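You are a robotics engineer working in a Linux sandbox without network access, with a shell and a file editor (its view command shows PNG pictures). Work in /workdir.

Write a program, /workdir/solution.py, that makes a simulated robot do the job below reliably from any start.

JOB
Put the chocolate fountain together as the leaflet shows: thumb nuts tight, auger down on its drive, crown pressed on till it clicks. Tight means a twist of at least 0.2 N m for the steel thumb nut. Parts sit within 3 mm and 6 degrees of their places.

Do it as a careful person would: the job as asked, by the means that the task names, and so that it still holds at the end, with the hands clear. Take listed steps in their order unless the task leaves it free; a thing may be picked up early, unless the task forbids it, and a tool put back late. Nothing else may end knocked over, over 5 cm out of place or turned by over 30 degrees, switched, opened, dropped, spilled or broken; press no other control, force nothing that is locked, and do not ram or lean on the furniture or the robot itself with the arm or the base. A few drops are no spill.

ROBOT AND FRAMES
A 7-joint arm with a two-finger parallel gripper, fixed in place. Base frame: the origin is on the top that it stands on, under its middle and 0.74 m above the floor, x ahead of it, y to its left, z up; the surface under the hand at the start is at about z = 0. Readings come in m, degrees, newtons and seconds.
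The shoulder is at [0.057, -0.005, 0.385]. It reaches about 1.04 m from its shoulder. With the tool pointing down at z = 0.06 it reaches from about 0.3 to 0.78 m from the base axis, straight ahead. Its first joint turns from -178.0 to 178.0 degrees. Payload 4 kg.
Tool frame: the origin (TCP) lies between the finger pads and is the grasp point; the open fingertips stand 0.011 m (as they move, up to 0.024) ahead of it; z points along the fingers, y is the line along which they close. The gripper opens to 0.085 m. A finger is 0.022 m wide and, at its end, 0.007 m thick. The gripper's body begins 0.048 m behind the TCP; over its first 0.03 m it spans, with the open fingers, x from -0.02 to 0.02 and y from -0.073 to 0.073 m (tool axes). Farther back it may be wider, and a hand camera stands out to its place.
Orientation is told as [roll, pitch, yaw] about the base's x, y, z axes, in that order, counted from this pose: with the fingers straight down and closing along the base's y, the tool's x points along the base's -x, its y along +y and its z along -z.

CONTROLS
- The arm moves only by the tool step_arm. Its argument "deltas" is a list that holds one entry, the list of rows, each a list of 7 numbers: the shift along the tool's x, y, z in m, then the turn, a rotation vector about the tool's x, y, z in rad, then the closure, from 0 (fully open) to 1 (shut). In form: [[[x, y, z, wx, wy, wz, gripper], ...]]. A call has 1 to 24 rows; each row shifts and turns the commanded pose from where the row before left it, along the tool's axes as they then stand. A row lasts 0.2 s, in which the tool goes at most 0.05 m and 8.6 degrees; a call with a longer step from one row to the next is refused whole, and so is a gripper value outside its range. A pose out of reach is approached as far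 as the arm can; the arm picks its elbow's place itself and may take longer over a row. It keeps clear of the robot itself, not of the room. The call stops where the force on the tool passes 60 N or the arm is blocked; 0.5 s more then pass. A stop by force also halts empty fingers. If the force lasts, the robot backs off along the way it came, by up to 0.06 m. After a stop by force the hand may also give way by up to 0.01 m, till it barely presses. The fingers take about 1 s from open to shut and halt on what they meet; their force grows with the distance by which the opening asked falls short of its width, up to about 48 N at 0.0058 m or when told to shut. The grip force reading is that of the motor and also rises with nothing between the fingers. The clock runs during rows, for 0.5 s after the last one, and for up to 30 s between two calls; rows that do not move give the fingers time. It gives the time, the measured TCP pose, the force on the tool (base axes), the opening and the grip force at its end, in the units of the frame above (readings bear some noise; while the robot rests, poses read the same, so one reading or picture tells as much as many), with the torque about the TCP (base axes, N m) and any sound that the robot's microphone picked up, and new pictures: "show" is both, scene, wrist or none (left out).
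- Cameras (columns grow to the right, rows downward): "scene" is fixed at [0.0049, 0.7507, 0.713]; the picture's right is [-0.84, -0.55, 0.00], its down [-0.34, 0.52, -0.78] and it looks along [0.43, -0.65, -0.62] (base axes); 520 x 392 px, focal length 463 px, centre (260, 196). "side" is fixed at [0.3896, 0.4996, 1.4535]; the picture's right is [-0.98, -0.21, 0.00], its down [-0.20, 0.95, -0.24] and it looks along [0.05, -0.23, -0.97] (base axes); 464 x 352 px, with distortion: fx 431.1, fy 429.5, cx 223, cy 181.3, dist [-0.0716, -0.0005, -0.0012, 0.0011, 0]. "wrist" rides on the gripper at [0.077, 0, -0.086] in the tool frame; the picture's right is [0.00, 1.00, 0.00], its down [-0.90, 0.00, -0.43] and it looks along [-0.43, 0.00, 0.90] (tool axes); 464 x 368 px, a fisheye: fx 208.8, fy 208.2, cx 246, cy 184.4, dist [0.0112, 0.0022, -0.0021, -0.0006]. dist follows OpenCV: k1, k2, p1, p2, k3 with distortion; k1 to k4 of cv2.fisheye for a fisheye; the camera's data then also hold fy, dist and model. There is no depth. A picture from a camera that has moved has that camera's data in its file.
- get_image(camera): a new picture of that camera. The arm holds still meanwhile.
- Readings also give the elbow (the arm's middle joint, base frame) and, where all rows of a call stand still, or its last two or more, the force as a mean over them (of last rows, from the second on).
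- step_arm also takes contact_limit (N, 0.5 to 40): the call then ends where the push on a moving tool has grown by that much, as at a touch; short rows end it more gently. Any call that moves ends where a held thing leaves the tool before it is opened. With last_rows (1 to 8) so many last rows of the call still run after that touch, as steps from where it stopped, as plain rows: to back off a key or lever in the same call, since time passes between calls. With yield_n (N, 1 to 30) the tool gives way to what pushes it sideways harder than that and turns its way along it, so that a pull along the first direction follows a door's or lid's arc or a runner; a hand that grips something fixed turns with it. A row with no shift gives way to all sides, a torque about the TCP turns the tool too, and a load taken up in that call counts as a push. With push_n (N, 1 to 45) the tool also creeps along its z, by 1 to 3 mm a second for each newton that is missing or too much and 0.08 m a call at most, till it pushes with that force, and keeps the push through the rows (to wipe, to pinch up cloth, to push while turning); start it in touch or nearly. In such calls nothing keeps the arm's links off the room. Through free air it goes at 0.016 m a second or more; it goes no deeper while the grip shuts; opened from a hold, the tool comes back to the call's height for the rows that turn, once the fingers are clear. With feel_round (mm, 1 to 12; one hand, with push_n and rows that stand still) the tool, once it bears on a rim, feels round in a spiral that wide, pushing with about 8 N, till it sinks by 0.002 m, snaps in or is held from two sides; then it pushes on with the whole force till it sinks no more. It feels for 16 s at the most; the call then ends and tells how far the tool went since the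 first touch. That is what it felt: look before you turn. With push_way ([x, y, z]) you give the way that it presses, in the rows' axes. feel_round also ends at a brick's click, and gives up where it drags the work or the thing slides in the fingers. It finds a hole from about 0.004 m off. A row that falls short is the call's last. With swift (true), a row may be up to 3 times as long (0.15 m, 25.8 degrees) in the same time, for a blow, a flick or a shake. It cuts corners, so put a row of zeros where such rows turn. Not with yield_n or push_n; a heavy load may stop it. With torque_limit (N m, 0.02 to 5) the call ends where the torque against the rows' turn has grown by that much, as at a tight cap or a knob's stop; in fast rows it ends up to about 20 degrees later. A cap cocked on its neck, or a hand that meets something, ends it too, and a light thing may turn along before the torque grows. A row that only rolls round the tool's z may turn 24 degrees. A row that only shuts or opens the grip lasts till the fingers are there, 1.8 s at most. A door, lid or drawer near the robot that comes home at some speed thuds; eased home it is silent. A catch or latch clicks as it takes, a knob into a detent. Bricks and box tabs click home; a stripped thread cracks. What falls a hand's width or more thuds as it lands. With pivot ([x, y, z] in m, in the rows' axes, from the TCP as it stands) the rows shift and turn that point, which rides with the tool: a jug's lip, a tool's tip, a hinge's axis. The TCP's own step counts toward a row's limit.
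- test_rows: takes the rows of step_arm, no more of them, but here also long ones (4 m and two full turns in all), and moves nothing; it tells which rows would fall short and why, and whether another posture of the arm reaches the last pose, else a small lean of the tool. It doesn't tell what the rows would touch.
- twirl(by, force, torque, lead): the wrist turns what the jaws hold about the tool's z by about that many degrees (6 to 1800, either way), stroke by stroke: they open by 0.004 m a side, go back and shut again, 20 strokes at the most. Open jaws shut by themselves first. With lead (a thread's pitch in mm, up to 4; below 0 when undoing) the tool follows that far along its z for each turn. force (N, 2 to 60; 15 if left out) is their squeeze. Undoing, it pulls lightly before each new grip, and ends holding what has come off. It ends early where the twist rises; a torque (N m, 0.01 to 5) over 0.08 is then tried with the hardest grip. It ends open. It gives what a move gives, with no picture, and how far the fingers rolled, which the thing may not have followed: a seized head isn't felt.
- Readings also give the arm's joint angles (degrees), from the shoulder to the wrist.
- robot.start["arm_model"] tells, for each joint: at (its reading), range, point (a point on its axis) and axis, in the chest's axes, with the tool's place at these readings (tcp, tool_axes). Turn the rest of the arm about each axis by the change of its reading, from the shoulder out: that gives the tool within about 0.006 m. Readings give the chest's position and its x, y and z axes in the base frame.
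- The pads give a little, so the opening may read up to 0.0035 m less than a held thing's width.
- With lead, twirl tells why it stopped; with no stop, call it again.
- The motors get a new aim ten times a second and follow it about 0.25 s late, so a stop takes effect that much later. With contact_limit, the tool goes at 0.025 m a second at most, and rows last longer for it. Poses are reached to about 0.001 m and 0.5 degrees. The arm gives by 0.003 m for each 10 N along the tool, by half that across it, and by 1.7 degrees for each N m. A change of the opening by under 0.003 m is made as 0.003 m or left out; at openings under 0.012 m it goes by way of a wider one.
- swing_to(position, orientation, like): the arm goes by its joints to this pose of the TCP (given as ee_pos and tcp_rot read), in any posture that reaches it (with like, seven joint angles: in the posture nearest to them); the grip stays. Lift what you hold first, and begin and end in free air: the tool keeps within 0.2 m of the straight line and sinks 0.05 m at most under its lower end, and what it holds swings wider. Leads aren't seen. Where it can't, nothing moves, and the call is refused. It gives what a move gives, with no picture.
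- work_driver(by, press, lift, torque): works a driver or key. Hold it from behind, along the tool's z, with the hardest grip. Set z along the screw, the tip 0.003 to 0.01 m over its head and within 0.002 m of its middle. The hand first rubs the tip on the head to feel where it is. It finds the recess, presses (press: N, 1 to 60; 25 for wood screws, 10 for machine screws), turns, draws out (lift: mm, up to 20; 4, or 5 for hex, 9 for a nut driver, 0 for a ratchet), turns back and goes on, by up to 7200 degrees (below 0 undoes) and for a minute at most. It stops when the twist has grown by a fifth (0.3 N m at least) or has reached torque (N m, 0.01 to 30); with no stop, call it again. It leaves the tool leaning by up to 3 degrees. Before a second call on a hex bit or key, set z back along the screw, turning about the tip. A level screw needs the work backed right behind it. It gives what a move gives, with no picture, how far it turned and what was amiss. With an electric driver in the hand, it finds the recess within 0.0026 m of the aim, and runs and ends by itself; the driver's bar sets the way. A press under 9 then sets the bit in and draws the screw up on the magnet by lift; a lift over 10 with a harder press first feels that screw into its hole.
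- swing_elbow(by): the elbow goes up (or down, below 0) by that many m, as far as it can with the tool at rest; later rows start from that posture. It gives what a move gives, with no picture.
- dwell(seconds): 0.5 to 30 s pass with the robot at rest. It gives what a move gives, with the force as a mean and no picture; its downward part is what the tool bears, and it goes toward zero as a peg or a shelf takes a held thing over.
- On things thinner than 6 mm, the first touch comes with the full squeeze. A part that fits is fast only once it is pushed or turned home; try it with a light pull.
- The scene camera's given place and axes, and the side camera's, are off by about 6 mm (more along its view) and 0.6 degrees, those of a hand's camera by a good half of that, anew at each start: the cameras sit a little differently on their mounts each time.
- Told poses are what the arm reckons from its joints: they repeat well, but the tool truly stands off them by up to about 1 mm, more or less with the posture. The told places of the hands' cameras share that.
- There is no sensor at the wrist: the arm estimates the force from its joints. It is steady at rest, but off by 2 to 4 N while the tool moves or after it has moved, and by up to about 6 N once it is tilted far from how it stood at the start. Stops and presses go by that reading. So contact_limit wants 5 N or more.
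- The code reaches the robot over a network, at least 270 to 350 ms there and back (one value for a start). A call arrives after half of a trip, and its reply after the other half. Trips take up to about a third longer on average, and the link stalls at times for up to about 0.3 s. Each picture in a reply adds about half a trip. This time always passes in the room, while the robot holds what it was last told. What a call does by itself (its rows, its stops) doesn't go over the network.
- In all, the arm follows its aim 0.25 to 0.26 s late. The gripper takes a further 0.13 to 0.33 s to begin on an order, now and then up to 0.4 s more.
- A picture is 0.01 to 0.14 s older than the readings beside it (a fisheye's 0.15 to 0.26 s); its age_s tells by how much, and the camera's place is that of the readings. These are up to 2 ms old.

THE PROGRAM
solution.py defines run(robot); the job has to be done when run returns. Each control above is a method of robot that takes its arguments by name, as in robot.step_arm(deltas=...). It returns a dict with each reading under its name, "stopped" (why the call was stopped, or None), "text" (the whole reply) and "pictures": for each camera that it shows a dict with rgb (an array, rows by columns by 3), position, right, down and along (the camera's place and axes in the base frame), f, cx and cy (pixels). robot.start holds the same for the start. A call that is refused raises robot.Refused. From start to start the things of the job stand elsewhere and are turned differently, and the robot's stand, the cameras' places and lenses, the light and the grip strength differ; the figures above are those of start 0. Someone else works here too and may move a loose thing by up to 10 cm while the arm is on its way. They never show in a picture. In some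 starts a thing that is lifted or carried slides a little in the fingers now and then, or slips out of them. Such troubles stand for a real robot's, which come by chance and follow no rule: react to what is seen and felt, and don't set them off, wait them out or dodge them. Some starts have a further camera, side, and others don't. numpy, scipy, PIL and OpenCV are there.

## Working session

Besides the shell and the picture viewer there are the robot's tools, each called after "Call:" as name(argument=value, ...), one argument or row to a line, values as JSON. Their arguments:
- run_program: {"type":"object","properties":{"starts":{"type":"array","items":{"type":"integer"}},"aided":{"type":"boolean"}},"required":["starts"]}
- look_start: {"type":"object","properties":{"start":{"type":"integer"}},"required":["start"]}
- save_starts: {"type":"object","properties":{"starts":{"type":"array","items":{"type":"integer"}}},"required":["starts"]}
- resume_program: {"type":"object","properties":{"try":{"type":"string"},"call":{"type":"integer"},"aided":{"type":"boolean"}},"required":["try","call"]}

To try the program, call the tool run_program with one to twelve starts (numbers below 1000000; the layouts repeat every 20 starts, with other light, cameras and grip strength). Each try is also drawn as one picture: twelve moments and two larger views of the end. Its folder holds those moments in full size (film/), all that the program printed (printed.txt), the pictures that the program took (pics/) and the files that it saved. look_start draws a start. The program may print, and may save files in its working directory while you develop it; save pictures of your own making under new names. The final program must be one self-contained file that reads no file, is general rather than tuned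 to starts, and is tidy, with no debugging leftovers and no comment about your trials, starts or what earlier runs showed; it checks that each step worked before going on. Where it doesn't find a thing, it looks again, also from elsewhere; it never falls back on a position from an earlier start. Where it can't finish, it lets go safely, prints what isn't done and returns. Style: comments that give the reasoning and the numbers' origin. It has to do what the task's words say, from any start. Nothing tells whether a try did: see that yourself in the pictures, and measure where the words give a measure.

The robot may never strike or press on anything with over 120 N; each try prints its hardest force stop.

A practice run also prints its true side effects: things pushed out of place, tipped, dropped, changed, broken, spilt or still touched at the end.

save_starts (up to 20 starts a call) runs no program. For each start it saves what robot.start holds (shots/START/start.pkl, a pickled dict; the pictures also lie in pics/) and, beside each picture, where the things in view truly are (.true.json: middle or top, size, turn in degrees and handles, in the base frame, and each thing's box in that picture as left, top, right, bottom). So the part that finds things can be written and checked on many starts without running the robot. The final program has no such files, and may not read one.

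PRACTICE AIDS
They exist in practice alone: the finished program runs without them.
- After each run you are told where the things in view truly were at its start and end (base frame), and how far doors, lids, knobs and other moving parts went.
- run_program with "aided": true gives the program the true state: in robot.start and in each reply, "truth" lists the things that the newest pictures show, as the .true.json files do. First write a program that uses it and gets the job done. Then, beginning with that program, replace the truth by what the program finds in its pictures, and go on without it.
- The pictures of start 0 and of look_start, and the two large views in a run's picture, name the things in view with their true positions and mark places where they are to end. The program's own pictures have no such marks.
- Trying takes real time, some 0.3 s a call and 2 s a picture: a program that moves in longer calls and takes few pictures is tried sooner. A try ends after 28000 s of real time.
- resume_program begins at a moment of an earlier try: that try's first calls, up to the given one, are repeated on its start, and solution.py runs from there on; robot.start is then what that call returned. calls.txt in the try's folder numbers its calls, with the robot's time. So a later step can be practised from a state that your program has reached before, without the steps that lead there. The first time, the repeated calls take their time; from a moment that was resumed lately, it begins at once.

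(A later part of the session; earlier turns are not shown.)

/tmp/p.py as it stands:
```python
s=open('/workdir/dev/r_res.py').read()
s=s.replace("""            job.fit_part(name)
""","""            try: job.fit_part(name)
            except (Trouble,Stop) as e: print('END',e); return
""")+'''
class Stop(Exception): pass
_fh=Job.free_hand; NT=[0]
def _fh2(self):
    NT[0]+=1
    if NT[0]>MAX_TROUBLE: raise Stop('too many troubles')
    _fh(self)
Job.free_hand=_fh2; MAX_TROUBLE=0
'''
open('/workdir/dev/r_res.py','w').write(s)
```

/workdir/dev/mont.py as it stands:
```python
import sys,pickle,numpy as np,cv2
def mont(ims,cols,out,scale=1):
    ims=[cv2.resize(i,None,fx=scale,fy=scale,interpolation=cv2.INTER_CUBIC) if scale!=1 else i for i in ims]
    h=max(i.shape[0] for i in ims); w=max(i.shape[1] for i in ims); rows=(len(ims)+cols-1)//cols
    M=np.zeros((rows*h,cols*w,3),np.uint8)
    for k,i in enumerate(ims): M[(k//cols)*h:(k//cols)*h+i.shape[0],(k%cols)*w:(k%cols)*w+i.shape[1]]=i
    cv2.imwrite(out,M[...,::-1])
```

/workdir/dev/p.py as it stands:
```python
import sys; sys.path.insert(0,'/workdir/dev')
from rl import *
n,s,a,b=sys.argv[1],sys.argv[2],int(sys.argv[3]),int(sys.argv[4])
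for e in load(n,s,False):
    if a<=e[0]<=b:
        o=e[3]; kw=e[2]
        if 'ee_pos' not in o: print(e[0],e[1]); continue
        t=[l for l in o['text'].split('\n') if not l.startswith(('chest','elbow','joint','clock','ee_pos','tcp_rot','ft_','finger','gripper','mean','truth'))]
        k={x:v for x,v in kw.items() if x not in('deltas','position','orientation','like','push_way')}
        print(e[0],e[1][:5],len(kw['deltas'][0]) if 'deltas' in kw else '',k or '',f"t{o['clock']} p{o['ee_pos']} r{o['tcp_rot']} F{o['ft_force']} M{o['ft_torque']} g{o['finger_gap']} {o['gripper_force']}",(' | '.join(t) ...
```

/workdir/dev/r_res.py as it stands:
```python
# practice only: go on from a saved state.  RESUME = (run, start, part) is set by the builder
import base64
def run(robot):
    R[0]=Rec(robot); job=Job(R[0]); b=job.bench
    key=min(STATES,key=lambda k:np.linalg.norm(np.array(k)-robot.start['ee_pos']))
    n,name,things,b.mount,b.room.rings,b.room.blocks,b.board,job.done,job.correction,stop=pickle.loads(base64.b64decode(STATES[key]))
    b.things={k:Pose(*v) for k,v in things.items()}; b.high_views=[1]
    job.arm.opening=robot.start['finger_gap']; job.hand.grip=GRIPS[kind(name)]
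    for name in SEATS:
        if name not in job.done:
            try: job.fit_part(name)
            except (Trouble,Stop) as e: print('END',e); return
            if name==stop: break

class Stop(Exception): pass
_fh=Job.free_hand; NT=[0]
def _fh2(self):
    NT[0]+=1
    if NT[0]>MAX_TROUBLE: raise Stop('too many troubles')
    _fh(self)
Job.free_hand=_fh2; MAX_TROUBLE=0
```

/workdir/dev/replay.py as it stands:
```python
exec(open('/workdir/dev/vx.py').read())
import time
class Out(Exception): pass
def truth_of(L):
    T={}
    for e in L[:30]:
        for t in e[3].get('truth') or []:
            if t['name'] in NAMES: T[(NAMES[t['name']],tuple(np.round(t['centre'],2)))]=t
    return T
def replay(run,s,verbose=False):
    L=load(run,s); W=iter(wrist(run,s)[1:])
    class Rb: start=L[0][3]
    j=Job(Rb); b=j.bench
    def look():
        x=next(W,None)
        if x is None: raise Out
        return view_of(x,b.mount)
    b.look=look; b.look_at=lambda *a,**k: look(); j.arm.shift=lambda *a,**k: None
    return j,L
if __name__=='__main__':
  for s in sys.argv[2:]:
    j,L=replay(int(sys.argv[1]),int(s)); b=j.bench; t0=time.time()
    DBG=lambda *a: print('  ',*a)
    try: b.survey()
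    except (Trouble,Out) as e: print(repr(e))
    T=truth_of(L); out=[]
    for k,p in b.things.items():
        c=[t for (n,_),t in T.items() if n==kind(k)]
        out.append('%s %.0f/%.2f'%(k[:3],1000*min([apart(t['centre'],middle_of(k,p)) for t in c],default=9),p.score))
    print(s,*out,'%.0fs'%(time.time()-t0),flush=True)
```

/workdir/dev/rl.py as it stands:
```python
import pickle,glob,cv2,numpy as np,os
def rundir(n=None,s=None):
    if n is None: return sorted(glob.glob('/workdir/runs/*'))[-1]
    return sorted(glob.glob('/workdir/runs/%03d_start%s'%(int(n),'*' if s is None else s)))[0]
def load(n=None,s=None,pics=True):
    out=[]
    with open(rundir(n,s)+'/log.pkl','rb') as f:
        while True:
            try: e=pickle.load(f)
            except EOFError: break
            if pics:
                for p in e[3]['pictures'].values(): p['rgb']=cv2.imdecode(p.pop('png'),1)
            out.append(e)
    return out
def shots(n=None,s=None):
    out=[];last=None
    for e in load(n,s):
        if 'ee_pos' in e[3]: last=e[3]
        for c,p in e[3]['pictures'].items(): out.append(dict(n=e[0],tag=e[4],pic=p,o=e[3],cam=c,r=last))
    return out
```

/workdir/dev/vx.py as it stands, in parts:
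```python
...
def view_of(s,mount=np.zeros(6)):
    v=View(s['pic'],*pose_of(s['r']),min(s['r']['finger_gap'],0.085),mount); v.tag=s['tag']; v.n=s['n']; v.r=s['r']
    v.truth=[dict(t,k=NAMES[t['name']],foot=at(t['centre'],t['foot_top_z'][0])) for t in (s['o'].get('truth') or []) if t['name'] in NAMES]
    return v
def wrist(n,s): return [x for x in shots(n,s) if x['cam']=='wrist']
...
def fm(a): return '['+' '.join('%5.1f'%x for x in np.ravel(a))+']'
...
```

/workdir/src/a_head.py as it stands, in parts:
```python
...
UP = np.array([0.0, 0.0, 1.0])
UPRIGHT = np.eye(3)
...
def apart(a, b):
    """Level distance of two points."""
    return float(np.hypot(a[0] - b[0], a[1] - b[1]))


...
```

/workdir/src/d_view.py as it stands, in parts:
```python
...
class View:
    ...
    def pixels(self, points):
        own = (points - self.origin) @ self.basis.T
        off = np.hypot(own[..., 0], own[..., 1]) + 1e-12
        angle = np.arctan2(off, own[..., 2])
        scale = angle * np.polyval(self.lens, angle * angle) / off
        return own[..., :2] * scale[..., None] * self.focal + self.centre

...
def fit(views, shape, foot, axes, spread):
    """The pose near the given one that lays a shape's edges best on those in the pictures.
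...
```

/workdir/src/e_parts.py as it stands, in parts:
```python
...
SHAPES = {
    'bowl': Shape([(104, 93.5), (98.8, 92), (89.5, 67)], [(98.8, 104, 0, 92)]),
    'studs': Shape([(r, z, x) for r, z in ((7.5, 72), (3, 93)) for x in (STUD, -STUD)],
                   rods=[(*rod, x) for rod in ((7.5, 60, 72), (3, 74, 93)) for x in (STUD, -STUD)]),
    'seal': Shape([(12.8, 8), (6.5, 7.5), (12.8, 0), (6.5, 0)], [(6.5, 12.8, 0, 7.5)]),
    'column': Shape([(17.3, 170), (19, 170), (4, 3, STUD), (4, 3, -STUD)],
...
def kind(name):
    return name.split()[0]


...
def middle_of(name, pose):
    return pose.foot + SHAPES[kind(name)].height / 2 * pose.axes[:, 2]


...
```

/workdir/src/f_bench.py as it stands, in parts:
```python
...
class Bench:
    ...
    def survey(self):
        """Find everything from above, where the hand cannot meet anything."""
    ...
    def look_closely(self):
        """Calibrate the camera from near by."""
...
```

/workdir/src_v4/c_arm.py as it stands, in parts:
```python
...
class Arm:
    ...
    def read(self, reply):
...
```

```bash
cd /workdir && for s in 200 203 206 209 212 214 216 219; do grep -E " close (crown|seal|nut|sleeve)" runs/033_start$s/dbg.txt | grep -v -- "-7[0-9][0-9]\.0\]" | grep -v "True  *spot[^t]*tilt 0 .*tilt 0 " | sed "s/^/$s /" | sed 's/spot \[[^]]*\]//; s/z \[[^]]*\]//; s/truth \[[^]]*\]/T/; s/close //' | cut -c1-100; done | awk '{k=$1 $3 $4; if(++c[k]<=4) print}'
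```

```text
200 95 sleeve 1 True  tilt 90 s 0.47 T tilt 90  err [0.9 2.3 -0.4] cpu 21
200 113 sleeve 1 True  tilt 90 s 0.34 T tilt 90  err [1.5 1.8 -1.0] cpu 20
200 172 sleeve 1 True  tilt 89 s 0.31 T tilt 0  err [-44.9 -99.5 10.9] cpu 14
200 184 sleeve 1 False   T tilt 0  err [-122.5 8.9 6.2] cpu 10
200 224 nut 1 True  tilt 4 s 0.43 T tilt 0  err [-0.3 4.7 -2.8] cpu 14
200 267 seal True  tilt 10 s 0.52 T tilt 0  err [0.6 4.5 -3.8] cpu 7
200 290 seal True  tilt 2 s 0.58 T tilt 0  err [0.5 4.7 -3.3] cpu 8
203 54 crown True  tilt 45 s 0.32 T tilt 46  err [0.0 0.5 0.1] cpu 52
203 135 sleeve 1 True  tilt 90 s 0.58 T tilt 0  err [-112.0 -110.1 10.8] cpu 11
203 152 sleeve 1 False   T tilt 0  err [-19.6 -137.7 6.2] cpu 15
203 159 sleeve 1 True  tilt 89 s 0.30 T tilt 0  err [-98.8 -49.2 10.9] cpu 11
203 184 sleeve 1 False   T tilt 0  err [-2.4 -138.8 6.2] cpu 18
203 217 nut 1 True  tilt 123 s 0.37 T tilt 0  err [187.3 -18.5 -12.2] cpu 15
203 234 nut 1 False   T tilt 0  err [298.9 25.1 -17.4] cpu 14
203 245 nut 1 True  tilt 107 s 0.25 T tilt 0  err [-77.5 -178.7 6.9] cpu 9
203 262 nut 1 True  tilt 96 s 0.25 T tilt 0  err [-119.5 -188.4 9.4] cpu 11
206 159 nut 1 True  tilt 79 s 0.33 T tilt 0  err [-91.8 -183.0 -14.1] cpu 10
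206 172 nut 1 False   T tilt 0  err [-168.2 -199.4 -17.4] cpu 0
206 177 nut 1 True  tilt 34 s 0.36 T tilt 0  err [-34.3 -258.1 -17.2] cpu 17
206 649 crown True  tilt 77 s 0.26 T tilt 77  err [0.0 -1.3 2.0] cpu 47
209 59 crown True  tilt 41 s 0.34 T tilt 40  err [2.2 -0.1 -0.8] cpu 51
212 61 crown False   T tilt 0  err [0.6 -0.2 0.0] cpu 1
212 62 crown False   T tilt 0  err [358.8 -124.1 28.8] cpu 1
212 63 crown False   T tilt 0  err [396.8 -142.1 28.8] cpu 1
212 64 crown False   T tilt 0  err [423.3 91.6 0.0] cpu 1
214 55 crown True  tilt 180 s 0.33 T tilt 180  err [0.5 -2.2 0.0] cpu 52
214 82 crown True  tilt 77 s 0.31 T tilt 77  err [0.4 -1.5 1.5] cpu 52
214 158 sleeve 1 True  tilt 47 s 0.32 T tilt 0  err [20.5 -29.7 -8.8] cpu 14
214 221 nut 1 True  tilt 90 s 0.30 T tilt 90  err [0.3 -1.0 0.2] cpu 17
214 415 crown True  tilt 41 s 0.33 T tilt 41  err [0.6 -1.6 0.5] cpu 50
214 537 nut 2 False   T tilt 0  err [56.2 365.4 -17.4] cpu 16
214 544 nut 2 True  tilt 107 s 0.25 T tilt 0  err [-151.3 -124.5 -15.4] cpu 9
214 556 nut 2 False   T tilt 0  err [-245.7 -134.9 -17.4] cpu 0
214 563 nut 2 True  tilt 90 s 0.34 T tilt 0  err [-167.7 -110.6 5.7] cpu 9
216 139 nut 1 True  tilt 180 s 0.48 T tilt 180  err [0.4 0.5 -0.5] cpu 19
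216 167 nut 1 True  tilt 90 s 0.29 T tilt 90  err [0.1 0.5 0.4] cpu 18
216 458 nut 2 True  tilt 90 s 0.37 T tilt 180  err [-169.6 -111.5 -9.6] cpu 10
216 477 nut 2 True  tilt 90 s 0.40 T tilt 180  err [-166.6 -114.8 -9.6] cpu 10
216 495 nut 2 True  tilt 90 s 0.41 T tilt 180  err [-167.4 -114.0 -9.7] cpu 10
216 523 sleeve 2 True  tilt 12 s 0.46 T tilt 11  err [1.0 -0.2 0.4] cpu 15
219 98 sleeve 1 True  tilt 90 s 0.46 T tilt 90  err [-0.5 1.0 0.2] cpu 22
219 114 sleeve 1 True  tilt 90 s 0.45 T tilt 90  err [-0.5 0.8 0.3] cpu 20
219 130 sleeve 1 True  tilt 90 s 0.45 T tilt 90  err [-0.4 0.4 0.1] cpu 21
219 162 nut 1 True  tilt 90 s 0.29 T tilt 90  err [-107.0 -98.2 0.5] cpu 13
219 183 nut 1 True  tilt 60 s 0.26 T tilt 90  err [-114.7 -25.4 -16.2] cpu 10
219 202 nut 1 True  tilt 90 s 0.30 T tilt 90  err [-132.0 -10.0 0.4] cpu 12
219 233 seal False   truth none cpu 6
219 244 seal False   truth none cpu 6
219 250 seal False   truth none cpu 8
219 263 seal False   truth none cpu 7
219 347 crown True  tilt 0 s 0.40 truth none cpu 50
219 440 nut 2 False   truth none cpu 11
219 446 nut 2 True  tilt 90 s 0.24 truth none cpu 14
219 459 nut 2 True  tilt 90 s 0.26 truth none cpu 14
219 471 nut 2 True  tilt 90 s 0.27 truth none cpu 16
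219 498 sleeve 2 True  tilt 34 s 0.36 truth none cpu 13
219 524 sleeve 2 True  tilt 0 s 0.53 truth none cpu 19
```

```bash
cd /workdir && head -12 runs/033_start200/dbg.txt | cut -c1-150; cat > dev/t14.py <<'E'
exec(open('/workdir/dev/replay.py').read().split("if __name__")[0])
s=int(sys.argv[2]); j,L=replay(int(sys.argv[1]),s); b=j.bench; T=truth_of(L)
def rep(tag):
    out=[]
    for k,p in b.things.items():
        c=[t for (n,_),t in T.items() if n==kind(k)]
        if c: t=min(c,key=lambda t:apart(t['centre'],middle_of(k,p))); out.append('%s%s/%.2f'%(k[:3],np.round(1000*(middle_of(k,p)-t['centre'])[:2]).astype(int),p.score))
    print(tag,fm(1000*b.mount[:3]),np.round(np.degrees(b.mount[3:]),2),*out)
_ls=least_squares
def least_squares(f,x0,**k):
    r=_ls(f,x0,**k); m=f(r.x); n=len(m)-len(x0)
    print('  n',n//2,'res',np.round(np.hypot(*m[:n].reshape(-1,2).T)*.25,1),'nfev',r.nfev,r.status); return r
b.survey(); rep('survey'); b.look_closely(); rep('close')
E
python3 dev/t14.py 33 200
```

```text
29 base views [0.5 0.3] 0.56 0.45
29 base moved [-1.6 1.6] turn -53.5 at [486.1 -22.9] -53.5
29 == crown 81.0
32 there crown [-0.1 0.6 0.0] 0.39
35 there crown [-0.3 -0.2 -0.0] 0.41
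40 SABOTAGE crown tilt 50 [277.9 336.1 93.8]
49 far crown [('[277.7 338.8 34.0]', 0, 0.35), ('[277.6 338.6 34.0]', 0, 0.35)]
49 spots []
54 find crown [(0, 0, 0.27), (165, -49, 0.22), (180, -90, 0.21), (15, 138, 0.21), (77, -64, 0.2), (65, -89, 0.2)]
54 close crown True spot [277.7 338.8 34.0] tilt 0 s 0.27 truth [279.0 338.0 34.0] tilt 0 z [0.02, 0.048] err [-0.9 1.9 0.0] cpu 42
54 found crown [278.1 339.9 34.0] tilt 0 0.27
57 there crown [-0.9 2.8 0.0] 0.46
  n 10 res [0.4 0.2 0.3 0.4 0.1 0.1 0.2 0.1 0.  0.1] nfev 12 2
survey [  3.2   0.3  -3.1] [-0.04  0.09  0.36] bow[3 2]/0.44 sea[-2  1]/0.62 sle[-1  0]/0.44 sle[-2  1]/0.44 col[0 1]/0.33 aug[-1  0]/0.40 cro[-2 -2]/0.38 nut[-1  1]/0.50 nut[-1  1]/0.42 lar[-4  1]/0.33 mid[-7 -3]/0.30 sma[-5  2]/0.29
  n 33 res [0.6 0.3 0.3 0.2 0.4 0.6 0.8 0.9 0.7 0.9 1.2 1.1 1.  0.7 1.  0.8 0.7 0.9
 0.6 0.5 0.1 0.2 0.3 0.7 1.  0.6 0.2 0.3 0.7 0.7 0.2 0.4 0.3] nfev 11 2
close [  3.1  -3.5  -5.4] [-0.64  0.19  0.7 ] bow[3 2]/0.44 sea[-2  3]/0.62 sle[-2  2]/0.44 sle[-1  3]/0.44 col[0 1]/0.33 aug[-1  0]/0.40 cro[-2 -2]/0.38 nut[-1  3]/0.50 nut[-1  3]/0.42 lar[-4  1]/0.33 mid[-7 -3]/0.30 sma[-5  2]/0.29
```

```bash
cd /workdir && python3 dev/p.py 33 200 0 29 0 | cut -c1-100; for s in 203 206 209; do python3 dev/t14.py 33 $s | tail -3 | cut -c1-200; done
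```

```text
0 start   t0.0 p[0.3908, 0.2505, 0.2805] r[-0.1, 0.1, 0.5] F[0.0, 0.0, 0.0] M[0.0, 0.0, 0.0] g0.0851
1 step_ 4  t1.7 p[0.391, 0.2504, 0.4204] r[0.0, 0.1, 0.5] F[-0.8, 0.3, -3.5] M[-0.1, -0.36, -0.21] g
2 swing   t4.0 p[0.3107, 0.3102, 0.4936] r[-0.1, 4.9, 45.0] F[-1.2, 0.7, -3.1] M[-0.1, -0.06, -0.06]
3 get_image
4 swing   t8.6 p[0.2474, 0.2557, 0.3384] r[-0.1, 9.8, 46.0] F[0.4, 0.6, -1.3] M[-0.28, 0.06, -0.09] 
5 get_image
6 swing   t15.5 p[0.2473, 0.2481, 0.3379] r[0.2, 9.9, -53.9] F[-0.4, 0.9, 0.4] M[-0.2, -0.04, -0.04]
7 get_image
8 swing   t18.8 p[0.4794, -0.0159, 0.4713] r[0.0, -11.8, -48.7] F[-1.3, 0.9, -2.6] M[-0.39, -0.34, -
9 get_image
10 step_ 1  t20.3 p[0.4558, 0.0109, 0.4714] r[0.0, -12.0, -48.7] F[-0.4, 0.9, -1.5] M[-0.42, -0.28, 
11 get_image
12 swing   t23.5 p[0.6025, -0.1555, 0.4373] r[0.1, -19.9, -48.5] F[-0.3, 2.1, -0.1] M[-0.24, -0.09, 
13 get_image
14 step_ 1  t25.1 p[0.5788, -0.1289, 0.4378] r[0.1, -20.0, -48.5] F[-1.0, 0.9, -0.7] M[-0.4, -0.37, 
15 get_image
16 swing   t46.2 p[0.2855, 0.16, 0.1394] r[0.3, 15.0, -40.3] F[-0.2, -0.7, 1.0] M[-0.05, -0.19, -0.2
17 get_image
18 swing   t51.8 p[0.3655, 0.3296, 0.1471] r[0.0, -9.8, -40.3] F[0.6, 0.1, -0.2] M[-0.18, -0.03, -0.
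19 get_image
20 swing   t57.5 p[0.2883, 0.4681, 0.1749] r[-22.8, 16.7, -152.0] F[-0.2, 2.5, -1.1] M[-0.14, -0.03,
21 swing   t62.5 p[0.219, 0.2612, 0.1456] r[0.0, 2.8, 99.8] F[0.3, 1.5, -1.5] M[-0.19, 0.11, -0.04] 
22 get_image
23 swing   t65.8 p[0.3686, 0.3387, 0.1387] r[0.2, 14.8, 119.3] F[-2.3, -0.6, -0.4] M[-0.05, -0.44, -
24 get_image
25 swing   t71.8 p[0.5062, 0.0184, 0.17] r[0.0, 16.9, 66.9] F[-0.5, 0.0, 0.1] M[-0.13, -0.19, -0.14]
26 get_image
27 swing   t76.9 p[0.762, -0.0182, 0.2333] r[-6.4, 42.1, 173.0] F[-1.4, 2.0, 0.1] M[-0.24, -0.36, -0
28 swing   t81.0 p[0.5016, -0.0697, 0.1707] r[0.1, 17.0, -72.8] F[-0.3, 2.1, 0.1] M[-0.39, -0.05, -0
29 get_image
  n 34 res [0.6 0.4 0.5 0.2 0.1 0.1 0.2 0.5 0.4 0.1 0.3 0.2 0.1 0.3 0.2 0.2 0.  0.4
 0.2 0.1 0.1 0.2 0.3 0.1 0.1 0.4 0.1 0.2 0.2 0.3 0.2 0.3 0.  0.1] nfev 9 2
close [  0.3  -1.3  -4.1] [-0.81  0.11  0.35] bow[-5 -3]/0.40 sea[ 0 -1]/0.58 sle[0 0]/0.45 sle[0 0]/0.41 col[ 0 -1]/0.38 aug[ 0 -1]/0.52 cro[ 0 -2]/0.40 nut[ 0 -1]/0.57 nut[0 0]/0.55 lar[-3  1]/0.38 
  n 32 res [0.5 0.2 0.2 0.4 0.4 0.1 0.2 0.4 0.2 0.7 0.1 0.  0.3 0.2 0.3 0.2 0.2 0.2
 0.  0.1 0.1 0.2 0.1 0.3 0.2 0.1 0.1 0.2 0.1 0.2 0.3 0.1] nfev 9 2
close [  2.6  -0.3  -1.4] [ 0.29 -0.21  0.06] bow[3 3]/0.42 sea[-1  0]/0.64 sle[0 0]/0.49 sle[-1  0]/0.45 col[ 0 -1]/0.36 aug[0 0]/0.56 cro[ 0 -2]/0.41 nut[-1  0]/0.61 nut[-1  0]/0.52 lar[ 2 -2]/0.45 
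  n 33 res [0.3 0.2 0.2 0.4 0.1 0.7 0.3 0.  0.1 0.4 0.3 0.3 0.1 0.3 0.2 0.2 0.1 0.1
 0.2 0.2 0.2 0.  0.2 0.1 0.2 0.2 0.2 0.1 0.2 0.3 0.3 0.2 0.4] nfev 8 2
close [  3.6   1.8  -5.0] [-0.56  0.07 -0.25] bow[-8 -1]/0.32 sea[2 0]/0.60 sle[2 0]/0.46 sle[2 0]/0.45 col[2 0]/0.40 aug[ 2 -1]/0.49 cro[ 0 -1]/0.41 nut[1 0]/0.52 nut[2 0]/0.50 lar[-1  4]/0.42 mid[-1
```

```bash
cd /workdir && python3 - <<'E'
exec(open('/workdir/dev/vx.py').read())
W=wrist(33,200)[1:14]
for x in W:
    v=view_of(x); out=[]
    for t in v.truth:
        if t['k'] in('seal','sleeve','nut'):
            P=fit([v],SHAPES[t['k']],t['foot'],UPRIGHT,(3,3,0,0,0,0))
            d=v.pixels(P.foot+.012*UP)-v.pixels(t['foot']+.012*UP)
            out.append('%s uv%s d%s %.2f'%(t['k'][:2],v.pixels(t['foot']).astype(int),np.round(d,1),P.score))
    print(x['n'],x['pic'].get('age_s'),*out)
print({k:v for k,v in W[0]['pic'].items() if k!='rgb'})
E
```

```text
3 0.224 se uv[203 123] d[-0.7 -0.2] 0.58 sl uv[218  93] d[-1.5 -0.1] 0.46 sl uv[247 107] d[-1.2  0.1] 0.41 nu uv[229 135] d[-1.5 -0. ] 0.70 nu uv[256 148] d[-1.  -0.6] 0.62
5 0.215 se uv[188 179] d[-0.6  0.2] 0.62 sl uv[206 142] d[-1.2 -0.1] 0.44 sl uv[245 161] d[-1.1 -0.6] 0.44 nu uv[221 196] d[-1.2 -0. ] 0.52 nu uv[255 212] d[-1.3 -0.5] 0.43
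7 0.223 se uv[278 207] d[-2.2 -1.7] 0.53 sl uv[239 194] d[-2.2 -0.8] 0.50 sl uv[252 155] d[-2.7 -1. ] 0.48 nu uv[291 172] d[-2.4 -1.3] 0.53 nu uv[304 136] d[-2.6 -1.4] 0.46
9 0.208 se uv[273  -8] d[0. 0.] 0.00 sl uv[236 -23] d[0. 0.] 0.00 sl uv[252 -51] d[0. 0.] 0.00 nu uv[287 -34] d[0. 0.] 0.00 nu uv[300 -56] d[0. 0.] 0.00
11 0.205 se uv[273   4] d[-3.3 -0.4] 0.57 sl uv[236 -10] d[0. 0.] 0.00 sl uv[252 -40] d[0. 0.] 0.00 nu uv[287 -22] d[0. 0.] 0.00 nu uv[300 -46] d[0. 0.] 0.00
13 0.212 se uv[ 277 -105] d[0. 0.] 0.00 sl uv[ 235 -116] d[0. 0.] 0.00 sl uv[ 252 -134] d[0. 0.] 0.00 nu uv[ 292 -122] d[0. 0.] 0.00 nu uv[ 305 -133] d[0. 0.] 0.00
15 0.216 se uv[278 -95] d[0. 0.] 0.00 sl uv[ 235 -107] d[0. 0.] 0.00 sl uv[ 253 -127] d[0. 0.] 0.00 nu uv[ 292 -113] d[0. 0.] 0.00 nu uv[ 306 -127] d[0. 0.] 0.00
17 0.211 se uv[318 221] d[-2.5 -2.8] 0.40 sl uv[255 181] d[-2.6 -2.1] 0.47 sl uv[297 113] d[-3.3 -1.2] 0.45 nu uv[354 164] d[-3.2 -2.3] 0.55 nu uv[382 111] d[-3.9 -1.9] 0.52
19 0.219 se uv[174 204] d[-1.3 -0.6] 0.63 sl uv[115 174] d[-0.7  0.8] 0.48 sl uv[129 114] d[-1.2  1.5] 0.44 nu uv[197 157] d[-1.4  0. ] 0.53 nu uv[234  93] d[-3.6  1.3] 0.52
22 0.231 se uv[123 102] d[0.1 6.9] 0.65 sl uv[198  83] d[-1.4  6.7] 0.42 sl uv[214 163] d[-1.8  5.1] 0.52 nu uv[140 168] d[0.1 4.7] 0.55 nu uv[160 225] d[-2.2  5.3] 0.20
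24 0.229 se uv[306  88] d[-6.   4.5] 0.68 sl uv[373 112] d[-5.3  2.6] 0.40 sl uv[360 182] d[-5.4  2.5] 0.44 nu uv[293 158] d[-5.9  3.3] 0.56 nu uv[277 227] d[-4.6  1.9] 0.53
26 0.209 se uv[371 262] d[-3.1  0.5] 0.17 sl uv[409 225] d[-3.3  0.1] 0.52 sl uv[422 255] d[-2.7 -0.2] 0.43 nu uv[387 287] d[0. 0.] 0.00 nu uv[398 305] d[0. 0.] 0.00
29 0.23 se uv[214  -9] d[0. 0.] 0.00 sl uv[157   0] d[-2.8  1.7] 0.17 sl uv[164 -32] d[0. 0.] 0.00 nu uv[215 -38] d[0. 0.] 0.00 nu uv[218 -59] d[0. 0.] 0.00
{'position': array([0.2617, 0.2619, 0.5861]), 'right': array([-7.052e-01,  7.090e-01, -6.000e-04]), 'down': array([0.6637, 0.6606, 0.351 ]), 'along': array([ 0.2492,  0.2471, -0.9364]), 'f': 208.8, 'cx': 246.0, 'cy': 184.4, 'fy': 208.2, 'dist': array([ 0.0112,  0.0022, -0.0021, -0.0006]), 'model': 'fisheye', 'age_s': 0.224}
```

```bash
cd /workdir && wc -l src/*.py && cat build.sh && cat src/a_head.py src/b_kin.py
```

```text
   87 src/a_head.py
  192 src/b_kin.py
  181 src/c_arm.py
  306 src/d_view.py
  120 src/e_parts.py
  314 src/f_bench.py
  316 src/g_hand.py
  330 src/h_job.py
 1846 total
#!/bin/sh
# usage: build.sh extra files...   (dev build) ; no args: final build
cd /workdir
cat src/*.py "$@" > solution.py
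python3 -m py_compile solution.py
"""Put the chocolate fountain together in the leaflet's order.

Seal on the drive, column on the studs, two thumb nuts, auger, large tier, sleeve, middle
tier, sleeve, small tier, crown.  Every part is found with the hand camera just before it is
gripped and measured again in the hand beside its place.  Lengths are in m, angles in degrees.
"""
import itertools
from collections import namedtuple
from contextlib import suppress
from functools import cached_property, lru_cache

import cv2
import numpy as np
from scipy.ndimage import maximum_filter
from scipy.optimize import least_squares
from scipy.spatial.transform import Rotation

UP = np.array([0.0, 0.0, 1.0])
UPRIGHT = np.eye(3)
BOARD_TOP, TRAY_TOP, BOWL_FLOOR = 0.02, 0.004, 0.06
TALLEST = 0.27      # the leaflet, and the finished fountain


class Trouble(Exception):
    """A step did not work; it may be tried again."""


class Lost(Trouble):
    """The part has left the fingers."""


class OutOfReach(Trouble):
    """The arm has stopped short of a pose."""


# ---------------------------------------------------------------------------- geometry

def rot_z(deg):
    c, s = np.cos(np.radians(deg)), np.sin(np.radians(deg))
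    return np.array([[c, -s, 0], [s, c, 0], [0, 0, 1]])


def rot_y(deg):
    c, s = np.cos(np.radians(deg)), np.sin(np.radians(deg))
    return np.array([[c, 0, s], [0, 1, 0], [-s, 0, c]])


def rot_of(vector):
    return Rotation.from_rotvec(vector).as_matrix()


def turn_of(matrix):
    return Rotation.from_matrix(matrix).as_rotvec()


def heading(deg):
    return rot_z(deg)[:, 0]


def bearing(v):
    return float(np.degrees(np.arctan2(v[1], v[0])))


def wrap(deg, period=360):
    return (deg + period / 2) % period - period / 2


def at(p, z):
    return np.array([p[0], p[1], z])


def apart(a, b):
    """Level distance of two points."""
    return float(np.hypot(a[0] - b[0], a[1] - b[1]))


FINGERS_DOWN = np.diag([-1.0, 1.0, -1.0])


def hand_axes(side, lean):
    """Tool axes with the camera on the bearing `side` and the jaws closing level.

    lean > 0 tips the hand toward the camera's side, lean < 0 brings the camera on top.
    """
    return rot_z(side + 180) @ FINGERS_DOWN @ rot_y(-lean)


# ---------------------------------------------------------------------------- the arm's shape

# Shoulder, link lengths and the links' side offsets: arm_model with all joints turned to zero.
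SHOULDER = np.array([0.06, 0.0, 0.3848])
UPPER_ARM, FOREARM, WRIST_TO_TCP = 0.4208, 0.3143, 0.3095
JOINT_LOW = np.array([-175, -126, -175, 2, -175, -117, -175])
JOINT_HIGH = np.array([175, 126, 175, 145, 175, 117, 175])
HALF_TURN = np.diag([-1.0, -1.0, 1.0])
CAMERA_IN_HAND = np.array([0.077, 0.0, -0.086])
WIDEST = 0.085


def forward(q):
    """TCP, tool axes, elbow and wrist at the joint angles q."""
    upper = rot_z(q[0]) @ rot_y(q[1])
    rolled = upper @ rot_z(-q[2])
    elbow = SHOULDER + upper @ [0, -0.0118, UPPER_ARM] + rolled @ [0, 0.0128, 0]
    fore = rolled @ rot_y(q[3])
    wrist = elbow + FOREARM * fore[:, 2]
    axes = fore @ rot_z(-q[4]) @ rot_y(q[5]) @ rot_z(-q[6]) @ HALF_TURN
    return wrist + WRIST_TO_TCP * axes[:, 2], axes, elbow, wrist


def inverse(p, axes, swivel, flip):
    """Joint angles for a pose (side offsets neglected), or None if it is out of reach.

    swivel turns the elbow away from its highest place; flip (+-1) is the wrist bend's sign.
    """
    reach = p - WRIST_TO_TCP * axes[:, 2] - SHOULDER
    d = np.linalg.norm(reach)
    bend = (d * d - UPPER_ARM ** 2 - FOREARM ** 2) / (2 * UPPER_ARM * FOREARM)
    if abs(bend) >= 1:
        return None
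    u = reach / d
    top = (UP - u * u[2]) / np.hypot(u[0], u[1])
    across = np.array([u[1], -u[0], 0]) / np.hypot(u[0], u[1])
    out = top * np.cos(np.radians(swivel)) + across * np.sin(np.radians(swivel))
    along = (d * d + UPPER_ARM ** 2 - FOREARM ** 2) / (2 * d)
    elbow = along * u + np.sqrt(UPPER_ARM ** 2 - along ** 2) * out
    sign = 1 if elbow[:2] @ reach[:2] > 0 else -1
    q1, q2 = bearing(sign * elbow), sign * np.degrees(np.arccos(elbow[2] / UPPER_ARM))
    upper = rot_z(q1) @ rot_y(q2)
    q3, q4 = -bearing(upper.T @ (reach - elbow)), np.degrees(np.arccos(bend))
    m = (upper @ rot_z(-q3) @ rot_y(q4)).T @ axes @ HALF_TURN
    q6 = flip * np.degrees(np.arccos(np.clip(m[2, 2], -1, 1)))
    return np.array([q1, q2, q3, q4, -bearing(flip * m[:, 2]), q6,
                     -bearing([-flip * m[2, 0], flip * m[2, 1]])])


def follow(q, p, axes):
    """The joint angles next to q that reach a nearby pose, as the arm's own rows find them."""
    q = np.array(q, float)
    for _ in range(40):
        p0, axes0 = forward(q)[:2]
        error = np.r_[p - p0, 0.3 * turn_of(axes @ axes0.T)]
        size = np.linalg.norm(error)
        if size < 3e-4:
            return q
        columns = []
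        for step in np.eye(7) * 0.01:
            p1, axes1 = forward(q + step)[:2]
            m = axes1 @ axes0.T
            columns.append(np.r_[p1 - p0, 0.3 * m[2, 1], 0.3 * m[0, 2], 0.3 * m[1, 0]] / 0.01)
        jac = np.array(columns).T
        change = jac.T @ np.linalg.solve(jac @ jac.T + 1e-8 * np.eye(6),
                                         error * min(1, 0.03 / size))
        q = np.clip(q + change, JOINT_LOW + 1, JOINT_HIGH - 1)
    return None


def joint_margin(q):
    """Degrees to the nearest joint stop; the elbow, which needs fewer, counts thrice."""
    room = np.minimum(q - JOINT_LOW, JOINT_HIGH - q)
    room[3] = min(3 * (JOINT_HIGH[3] - q[3]), q[3] - 10)
    return room.min()


def fingertip(opening):
    """How far the tips stand ahead of the TCP: 0.011 open, 0.024 shut, on a 0.057 link."""
    return 0.024 - 0.0573 + np.sqrt(0.0573 ** 2 - (opening / 2 - 0.006) ** 2)


def beads(a, b, radius):
    """Balls (x, y, z, radius) that fill the rod from a to b."""
    count = int(np.linalg.norm(np.subtract(b, a)) / max(radius, 0.006)) + 2
    return np.c_[np.linspace(a, b, count), np.full(count, radius)]


@lru_cache
def hand_balls(opening):
    """The gripper as balls in the tool frame, after its outline in the scene camera."""
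    h, t = opening / 2, fingertip(opening)
    rods = []
    for sx, sy in itertools.product((-1, 1), repeat=2):
        for x, (y0, z0), (y1, z1), radius in (
                (0.008, (h + 0.003, t - 0.003), (h + 0.003, t - 0.035), 0.003),   # pad
                (0.004, (h + 0.008, t - 0.012), (h + 0.008, t - 0.040), 0.004),   # its back
                (0.008, (h + 0.007, t - 0.044), (h + 0.027, t - 0.050), 0.006),   # knuckle
                (0.007, (h + 0.027, t - 0.050), (0.064, -0.080), 0.007),          # outer link
                (0.014, (h + 0.007, t - 0.050), (0.013, -0.080), 0.006),          # inner link
                (0.011, (0.0, -0.054), (0.015, -0.054), 0.006),                   # palm
                (0.011, (0.015, -0.054), (0.038, -0.088), 0.006)):
            rods.append(beads((sx * x, sy * y0, z0), (sx * x, sy * y1, z1), radius))
    for y in (-0.014, 0, 0.014):                                  # the box opposite the camera
        rods.append(beads((-0.054, y, -0.090), (-0.054, y, -0.122), 0.004))
        rods.append(beads((-0.054, y, -0.090), (-0.036, y, -0.090), 0.004))
    rods.append([[*(0.028 * heading(a) - 0.114 * UP), 0.01] for a in range(0, 360, 30)])
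    rods.append(beads((0, 0, -0.135), (0, 0, -0.21), 0.040))      # body
    rods.append(beads((0, 0, -0.24), (0, 0, -0.31), 0.050))       # wrist
    rods.append(beads((0.04, 0, -0.128), (0.07, 0, -0.11), 0.008))
    rods.append([[0.084, 0, -0.103, 0.021]])                      # hand camera
    rods.append(beads((0.064, -0.03, -0.16), (0.064, 0.03, -0.16), 0.022))
    return np.vstack(rods)


def placed(balls, p, axes):
    return np.c_[p + balls[:, :3] @ axes.T, balls[:, 3]]


def raised(pose, by):
    return pose[0] + by * UP, pose[1]


def ways_up(q, pose):
    """The joint angles at heights straight above a pose, as far up as the arm can follow."""
    found = {}
    for height in (0, 0.03, 0.06, 0.1, 0.15, 0.21, 0.28):
        q = follow(q, *raised(pose, height))
        if q is None:
            break
        found[height] = q
    return found


def link_balls(q):
    _, _, elbow, wrist = forward(q)
    return np.vstack([beads((SHOULDER + elbow) / 2, elbow, 0.055), beads(elbow, wrist, 0.05)])


def block(middle, axes, half, top):
    """An upright block on a rectangle as its faces: rows (outward normal, offset)."""
    return np.array([[*(s * axes[:, i]), s * axes[:, i] @ middle + half[i]]
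                     for i in (0, 1) for s in (1, -1)] + [[*UP, top]])


def outside(faces, balls):
    """How far balls stay outside a block."""
    return ((balls[:, :3] @ faces[:, :3].T - faces[:, 3]).max(axis=1) - balls[:, 3]).min()


# The plate that carries the arm.  It is only 0.033 thick, so low things may reach under it.
PLATE = block(np.array([0.016, 0.043, 0]), UPRIGHT, (0.105, 0.173), 0.102)


class Room:
    """What the arm must keep clear of: the table, blocks and upright rings."""

    def __init__(self):
        # A ring is (x, y, inner radius, outer radius, bottom, top).  On the plate stand a pole
        # and the arm's own foot.  The pole counts twice as thick as it is, since swing_to keeps
        # the links that far from it.
        self.rings = {'robot': [(-0.06, 0.17, 0, 0.068, 0, 2.0), (0.06, 0, 0, 0.06, 0, 0.44)]}
        self.blocks = {'plate': PLATE, 'table': np.array([[*UP, 0]])}

    def clearance(self, balls, skip=()):
        p, radius = balls[:, :3], balls[:, 3]
        rings = np.array([r for name, own in self.rings.items() if name not in skip for r in own])
        rho = np.hypot(p[:, :1] - rings[:, 0], p[:, 1:2] - rings[:, 1])
        level = np.maximum(np.maximum(rings[:, 2] - rho, rho - rings[:, 3]), 0)
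        upright = np.maximum(np.maximum(rings[:, 4] - p[:, 2:], p[:, 2:] - rings[:, 5]), 0)
        gaps = [outside(faces, balls) for name, faces in self.blocks.items() if name not in skip]
        return min(gaps + [(np.hypot(level, upright).min(axis=1) - radius).min()])

    def postures(self, poses):
        """(cost, joint angles per pose) for every posture that follows the poses freely."""
        found = []
        for swivel, flip in itertools.product((0, 15, -15, 30, -30), (1, -1)):
            qs = [inverse(p, axes, swivel, flip) for p, axes in poses]
            if any(q is None for q in qs):
                break
            margin = min(joint_margin(q) for q in qs)
            jump = max([np.abs(a - b).max() for a, b in zip(qs, qs[1:])], default=0)
            if margin < 7 or jump > 75:
                continue
            if min(self.clearance(link_balls(q)) for q in (qs[0], qs[-1])) < 0.03:
                continue
            # A nearly straight wrist makes small turns of the tool into large ones of joints.
            straight = max(0, 20 - min(abs(q[5]) for q in qs))
            found.append((0.6 * abs(swivel) + 2 * max(0, 30 - margin) + 3 * straight, qs))
        return found
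```

```bash
cd /workdir && cat src/c_arm.py
```

```text
# ---------------------------------------------------------------------------- moving

# Limits in N for a light touch and for a long slide: the force reading is off by 2 to 4 N while
# the arm moves, and by up to 6 N over a long way.
TOUCH, SLIDE = 7, 12

Way = namedtuple('Way', 'cost q poses extra')


def travel_cost(q_from, q_to):
    change = np.abs(q_to - q_from)
    return 0.3 * change.max() + 0.08 * change.sum()


class Arm:
    """The robot's controls, with the commanded pose kept track of."""

    def __init__(self, robot, room):
        self.robot, self.room = robot, room
        self.snapped = False        # whether a snap has been heard
        self.read(robot.start)
        self.aim = (self.p, self.axes)
        self.opening = WIDEST       # as asked of the jaws
        self.load = None            # balls of the held part, in the tool frame

    def read(self, reply):
        self.reply = reply
        self.p = np.array(reply['ee_pos'])
        self.axes = (Rotation.from_euler('xyz', reply['tcp_rot'], degrees=True).as_matrix()
                     @ FINGERS_DOWN)
        self.q = np.array(reply['joint angles'])
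        self.gap = reply['finger_gap']
        self.force, self.torque = np.array(reply['ft_force']), np.array(reply['ft_torque'])
        self.snapped |= 'heard: snap' in reply['text']
        return reply['stopped']

    def judge(self, stopped, expected=False):
        """Turn a stop that was not asked for into an exception."""
        if stopped and 'left the tool' in stopped:
            raise Lost('the part slipped out of the fingers')
        if stopped and not expected:
            raise Trouble(stopped)

    def rows(self, poses, step, turn):
        """Rows through the poses, and the aim after each row.

        The robot takes rows to four decimals, so each row makes up for the rounding before it.
        A pose may carry a new opening as its third entry.
        """
        p, axes = self.aim
        rows, aims = [], []
        for goal, goal_axes, *opening in poses:
            self.opening = opening[0] if opening else self.opening
            closure = round(float(np.clip(1 - self.opening / WIDEST, 0, 1)), 4)
            p0, axes0, spin = p, axes, turn_of(axes.T @ goal_axes)
            count = int(max(np.linalg.norm(goal - p) / step,
                            np.degrees(np.linalg.norm(spin)) / turn)) + 1
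            for share in np.arange(1, count + 1) / count:
                shift = np.round(axes.T @ (p0 + share * (goal - p0) - p), 4)
                twist = np.round(turn_of(axes.T @ axes0 @ rot_of(share * spin)), 4)
                if opening and np.abs(shift).max() <= 1e-4 and np.abs(twist).max() <= 2e-4:
                    shift, twist = np.zeros(3), np.zeros(3)     # a still row waits for the jaws
                p, axes = p + axes @ shift, axes @ rot_of(twist)
                rows.append([*map(float, shift), *map(float, twist), closure])
                aims.append((p, axes))
        return rows, aims

    def move(self, *poses, step=0.035, turn=8.4, **options):
        """Go through the poses in straight lines; true if a limit that was asked for ended it."""
        rows, aims = self.rows(poses, step, turn)
        for first in range(0, len(rows), 24):
            start = self.aim[0]
            stopped = self.read(self.robot.step_arm(deltas=[rows[first:first + 24]], **options))
            self.aim = aims[first:first + 24][-1]
            if stopped and "row's line" in stopped and 'contact_limit' in options:
                way = (self.aim[0] - start) / np.linalg.norm(self.aim[0] - start)
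                self.aim = (start + way * (way @ (self.p - start)), self.aim[1])
            elif stopped or 'push_n' in options:
                self.aim = (self.p, self.axes)
            if stopped and 'left the tool' in stopped and self.load is None:
                # Nothing was carried: the fingers have only come off something.
                return self.move(poses[-1], step=step, turn=turn, **options)
            if stopped:
                self.judge(stopped, expected='asked' in stopped or 'push_n' in options)
                return True
            if 'out of reach' in self.reply['text'] and np.abs(self.p - self.aim[0]).max() > 0.003:
                self.aim = (self.p, self.axes)
                raise OutOfReach('the arm does not reach that far')
        return False

    def press(self, force):
        """Push straight down with a force for a second and a half."""
        self.move(*[(*self.aim, self.opening)] * 8, push_n=force,
                  push_way=(-UP @ self.aim[1]).tolist())

    def touch_down(self, pose):
        """Sink till something is met, which should be at about this pose."""
        self.move(raised(pose, 0.022), step=0.005, contact_limit=SLIDE)
        self.move(raised(pose, -0.005), step=0.002, contact_limit=TOUCH)

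    def shift(self, by, **options):
        return self.move((self.aim[0] + by, self.aim[1]), **options)

    def jaws(self, opening):
        self.move((*self.aim, opening))

    def rest(self, seconds=0.5):
        self.judge(self.read(self.robot.dwell(seconds=seconds)))

    def balls(self):
        hand = hand_balls(min(self.gap, WIDEST))
        return hand if self.load is None else np.vstack([hand, self.load])

    def swing(self, q, pose=None):
        """Go by the joints to q, halving the way where swing_to finds it too crooked."""
        p, axes = pose or forward(q)[:2]
        orientation = Rotation.from_matrix(axes @ FINGERS_DOWN).as_euler('xyz', degrees=True)
        way = np.array([forward(s)[0] for s in np.linspace(self.q, q, 9)])
        crooked = (np.linalg.norm(way - np.linspace(way[0], way[-1], 9), axis=1).max() > 0.14
                   or way[:, 2].min() < min(way[0, 2], way[-1, 2]) - 0.035)
        if not crooked:
            try:
                stopped = self.read(self.robot.swing_to(
                    position=p.tolist(), orientation=orientation.tolist(), like=q.tolist()))
            except self.robot.Refused:
                if np.abs(q - self.q).max() < 20:   # plain rows pick the elbow's place freely
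                    self.move((p, axes))
                    return
            else:
                self.aim = (self.p, self.axes) if stopped else (p, axes)
                self.judge(stopped)
                return
        self.swing((self.q + q) / 2)
        self.swing(q, pose)

    def way_is_free(self, q_from, q_to, margin):
        balls = self.balls()
        # Links that are near the pole already may stay as near.
        own = min(margin, self.room.clearance(link_balls(q_from)) - 0.003)
        return all(self.room.clearance(placed(balls, *forward(q)[:2])) > margin
                   and self.room.clearance(link_balls(q)) > own
                   for q in np.linspace(q_from, q_to, int(np.abs(q_to - q_from).sum() / 8) + 3))

    def travel(self, pose, q):
        """Go to a pose in the posture q: up as far as the way needs, across, and down.

        Returns false, and stays, if there is no free way.
        """
        starts, ends = ways_up(self.q, self.aim), ways_up(q, pose)
        # The margin covers what is not known exactly: places of things, and the swing's path.
        for margin in (0.025, 0.012):
            for a, b in sorted(itertools.product(starts, ends), key=lambda h: max(h) + sum(h)):
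                if self.way_is_free(starts[a], ends[b], margin):
                    if a:
                        self.shift(a * UP)
                    self.swing(ends[b], raised(pose, b))
                    if b:
                        self.move(pose)
                    return True
        return False

    def ranked(self, options, q_from):
        """Options (cost, poses, anything) in each posture that follows them, the cheapest first."""
        waiting = []
        for own, poses, extra in sorted(options, key=lambda option: option[0]):
            while waiting and waiting[0].cost <= own:
                yield waiting.pop(0)
            if np.isfinite(own):
                waiting += [Way(own + cost + travel_cost(q_from, qs[0]), qs[0], poses, extra)
                            for cost, qs in self.room.postures(poses)]
                waiting.sort(key=lambda way: way.cost)
        yield from waiting

    def go_to_best(self, options):
        """Travel to the first pose of the cheapest option that there is a free way to."""
        for way in itertools.islice(self.ranked(options, self.q), 40):
            if self.travel(way.poses[0], way.q):
                return way
        raise Trouble('the arm finds no way there')
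```

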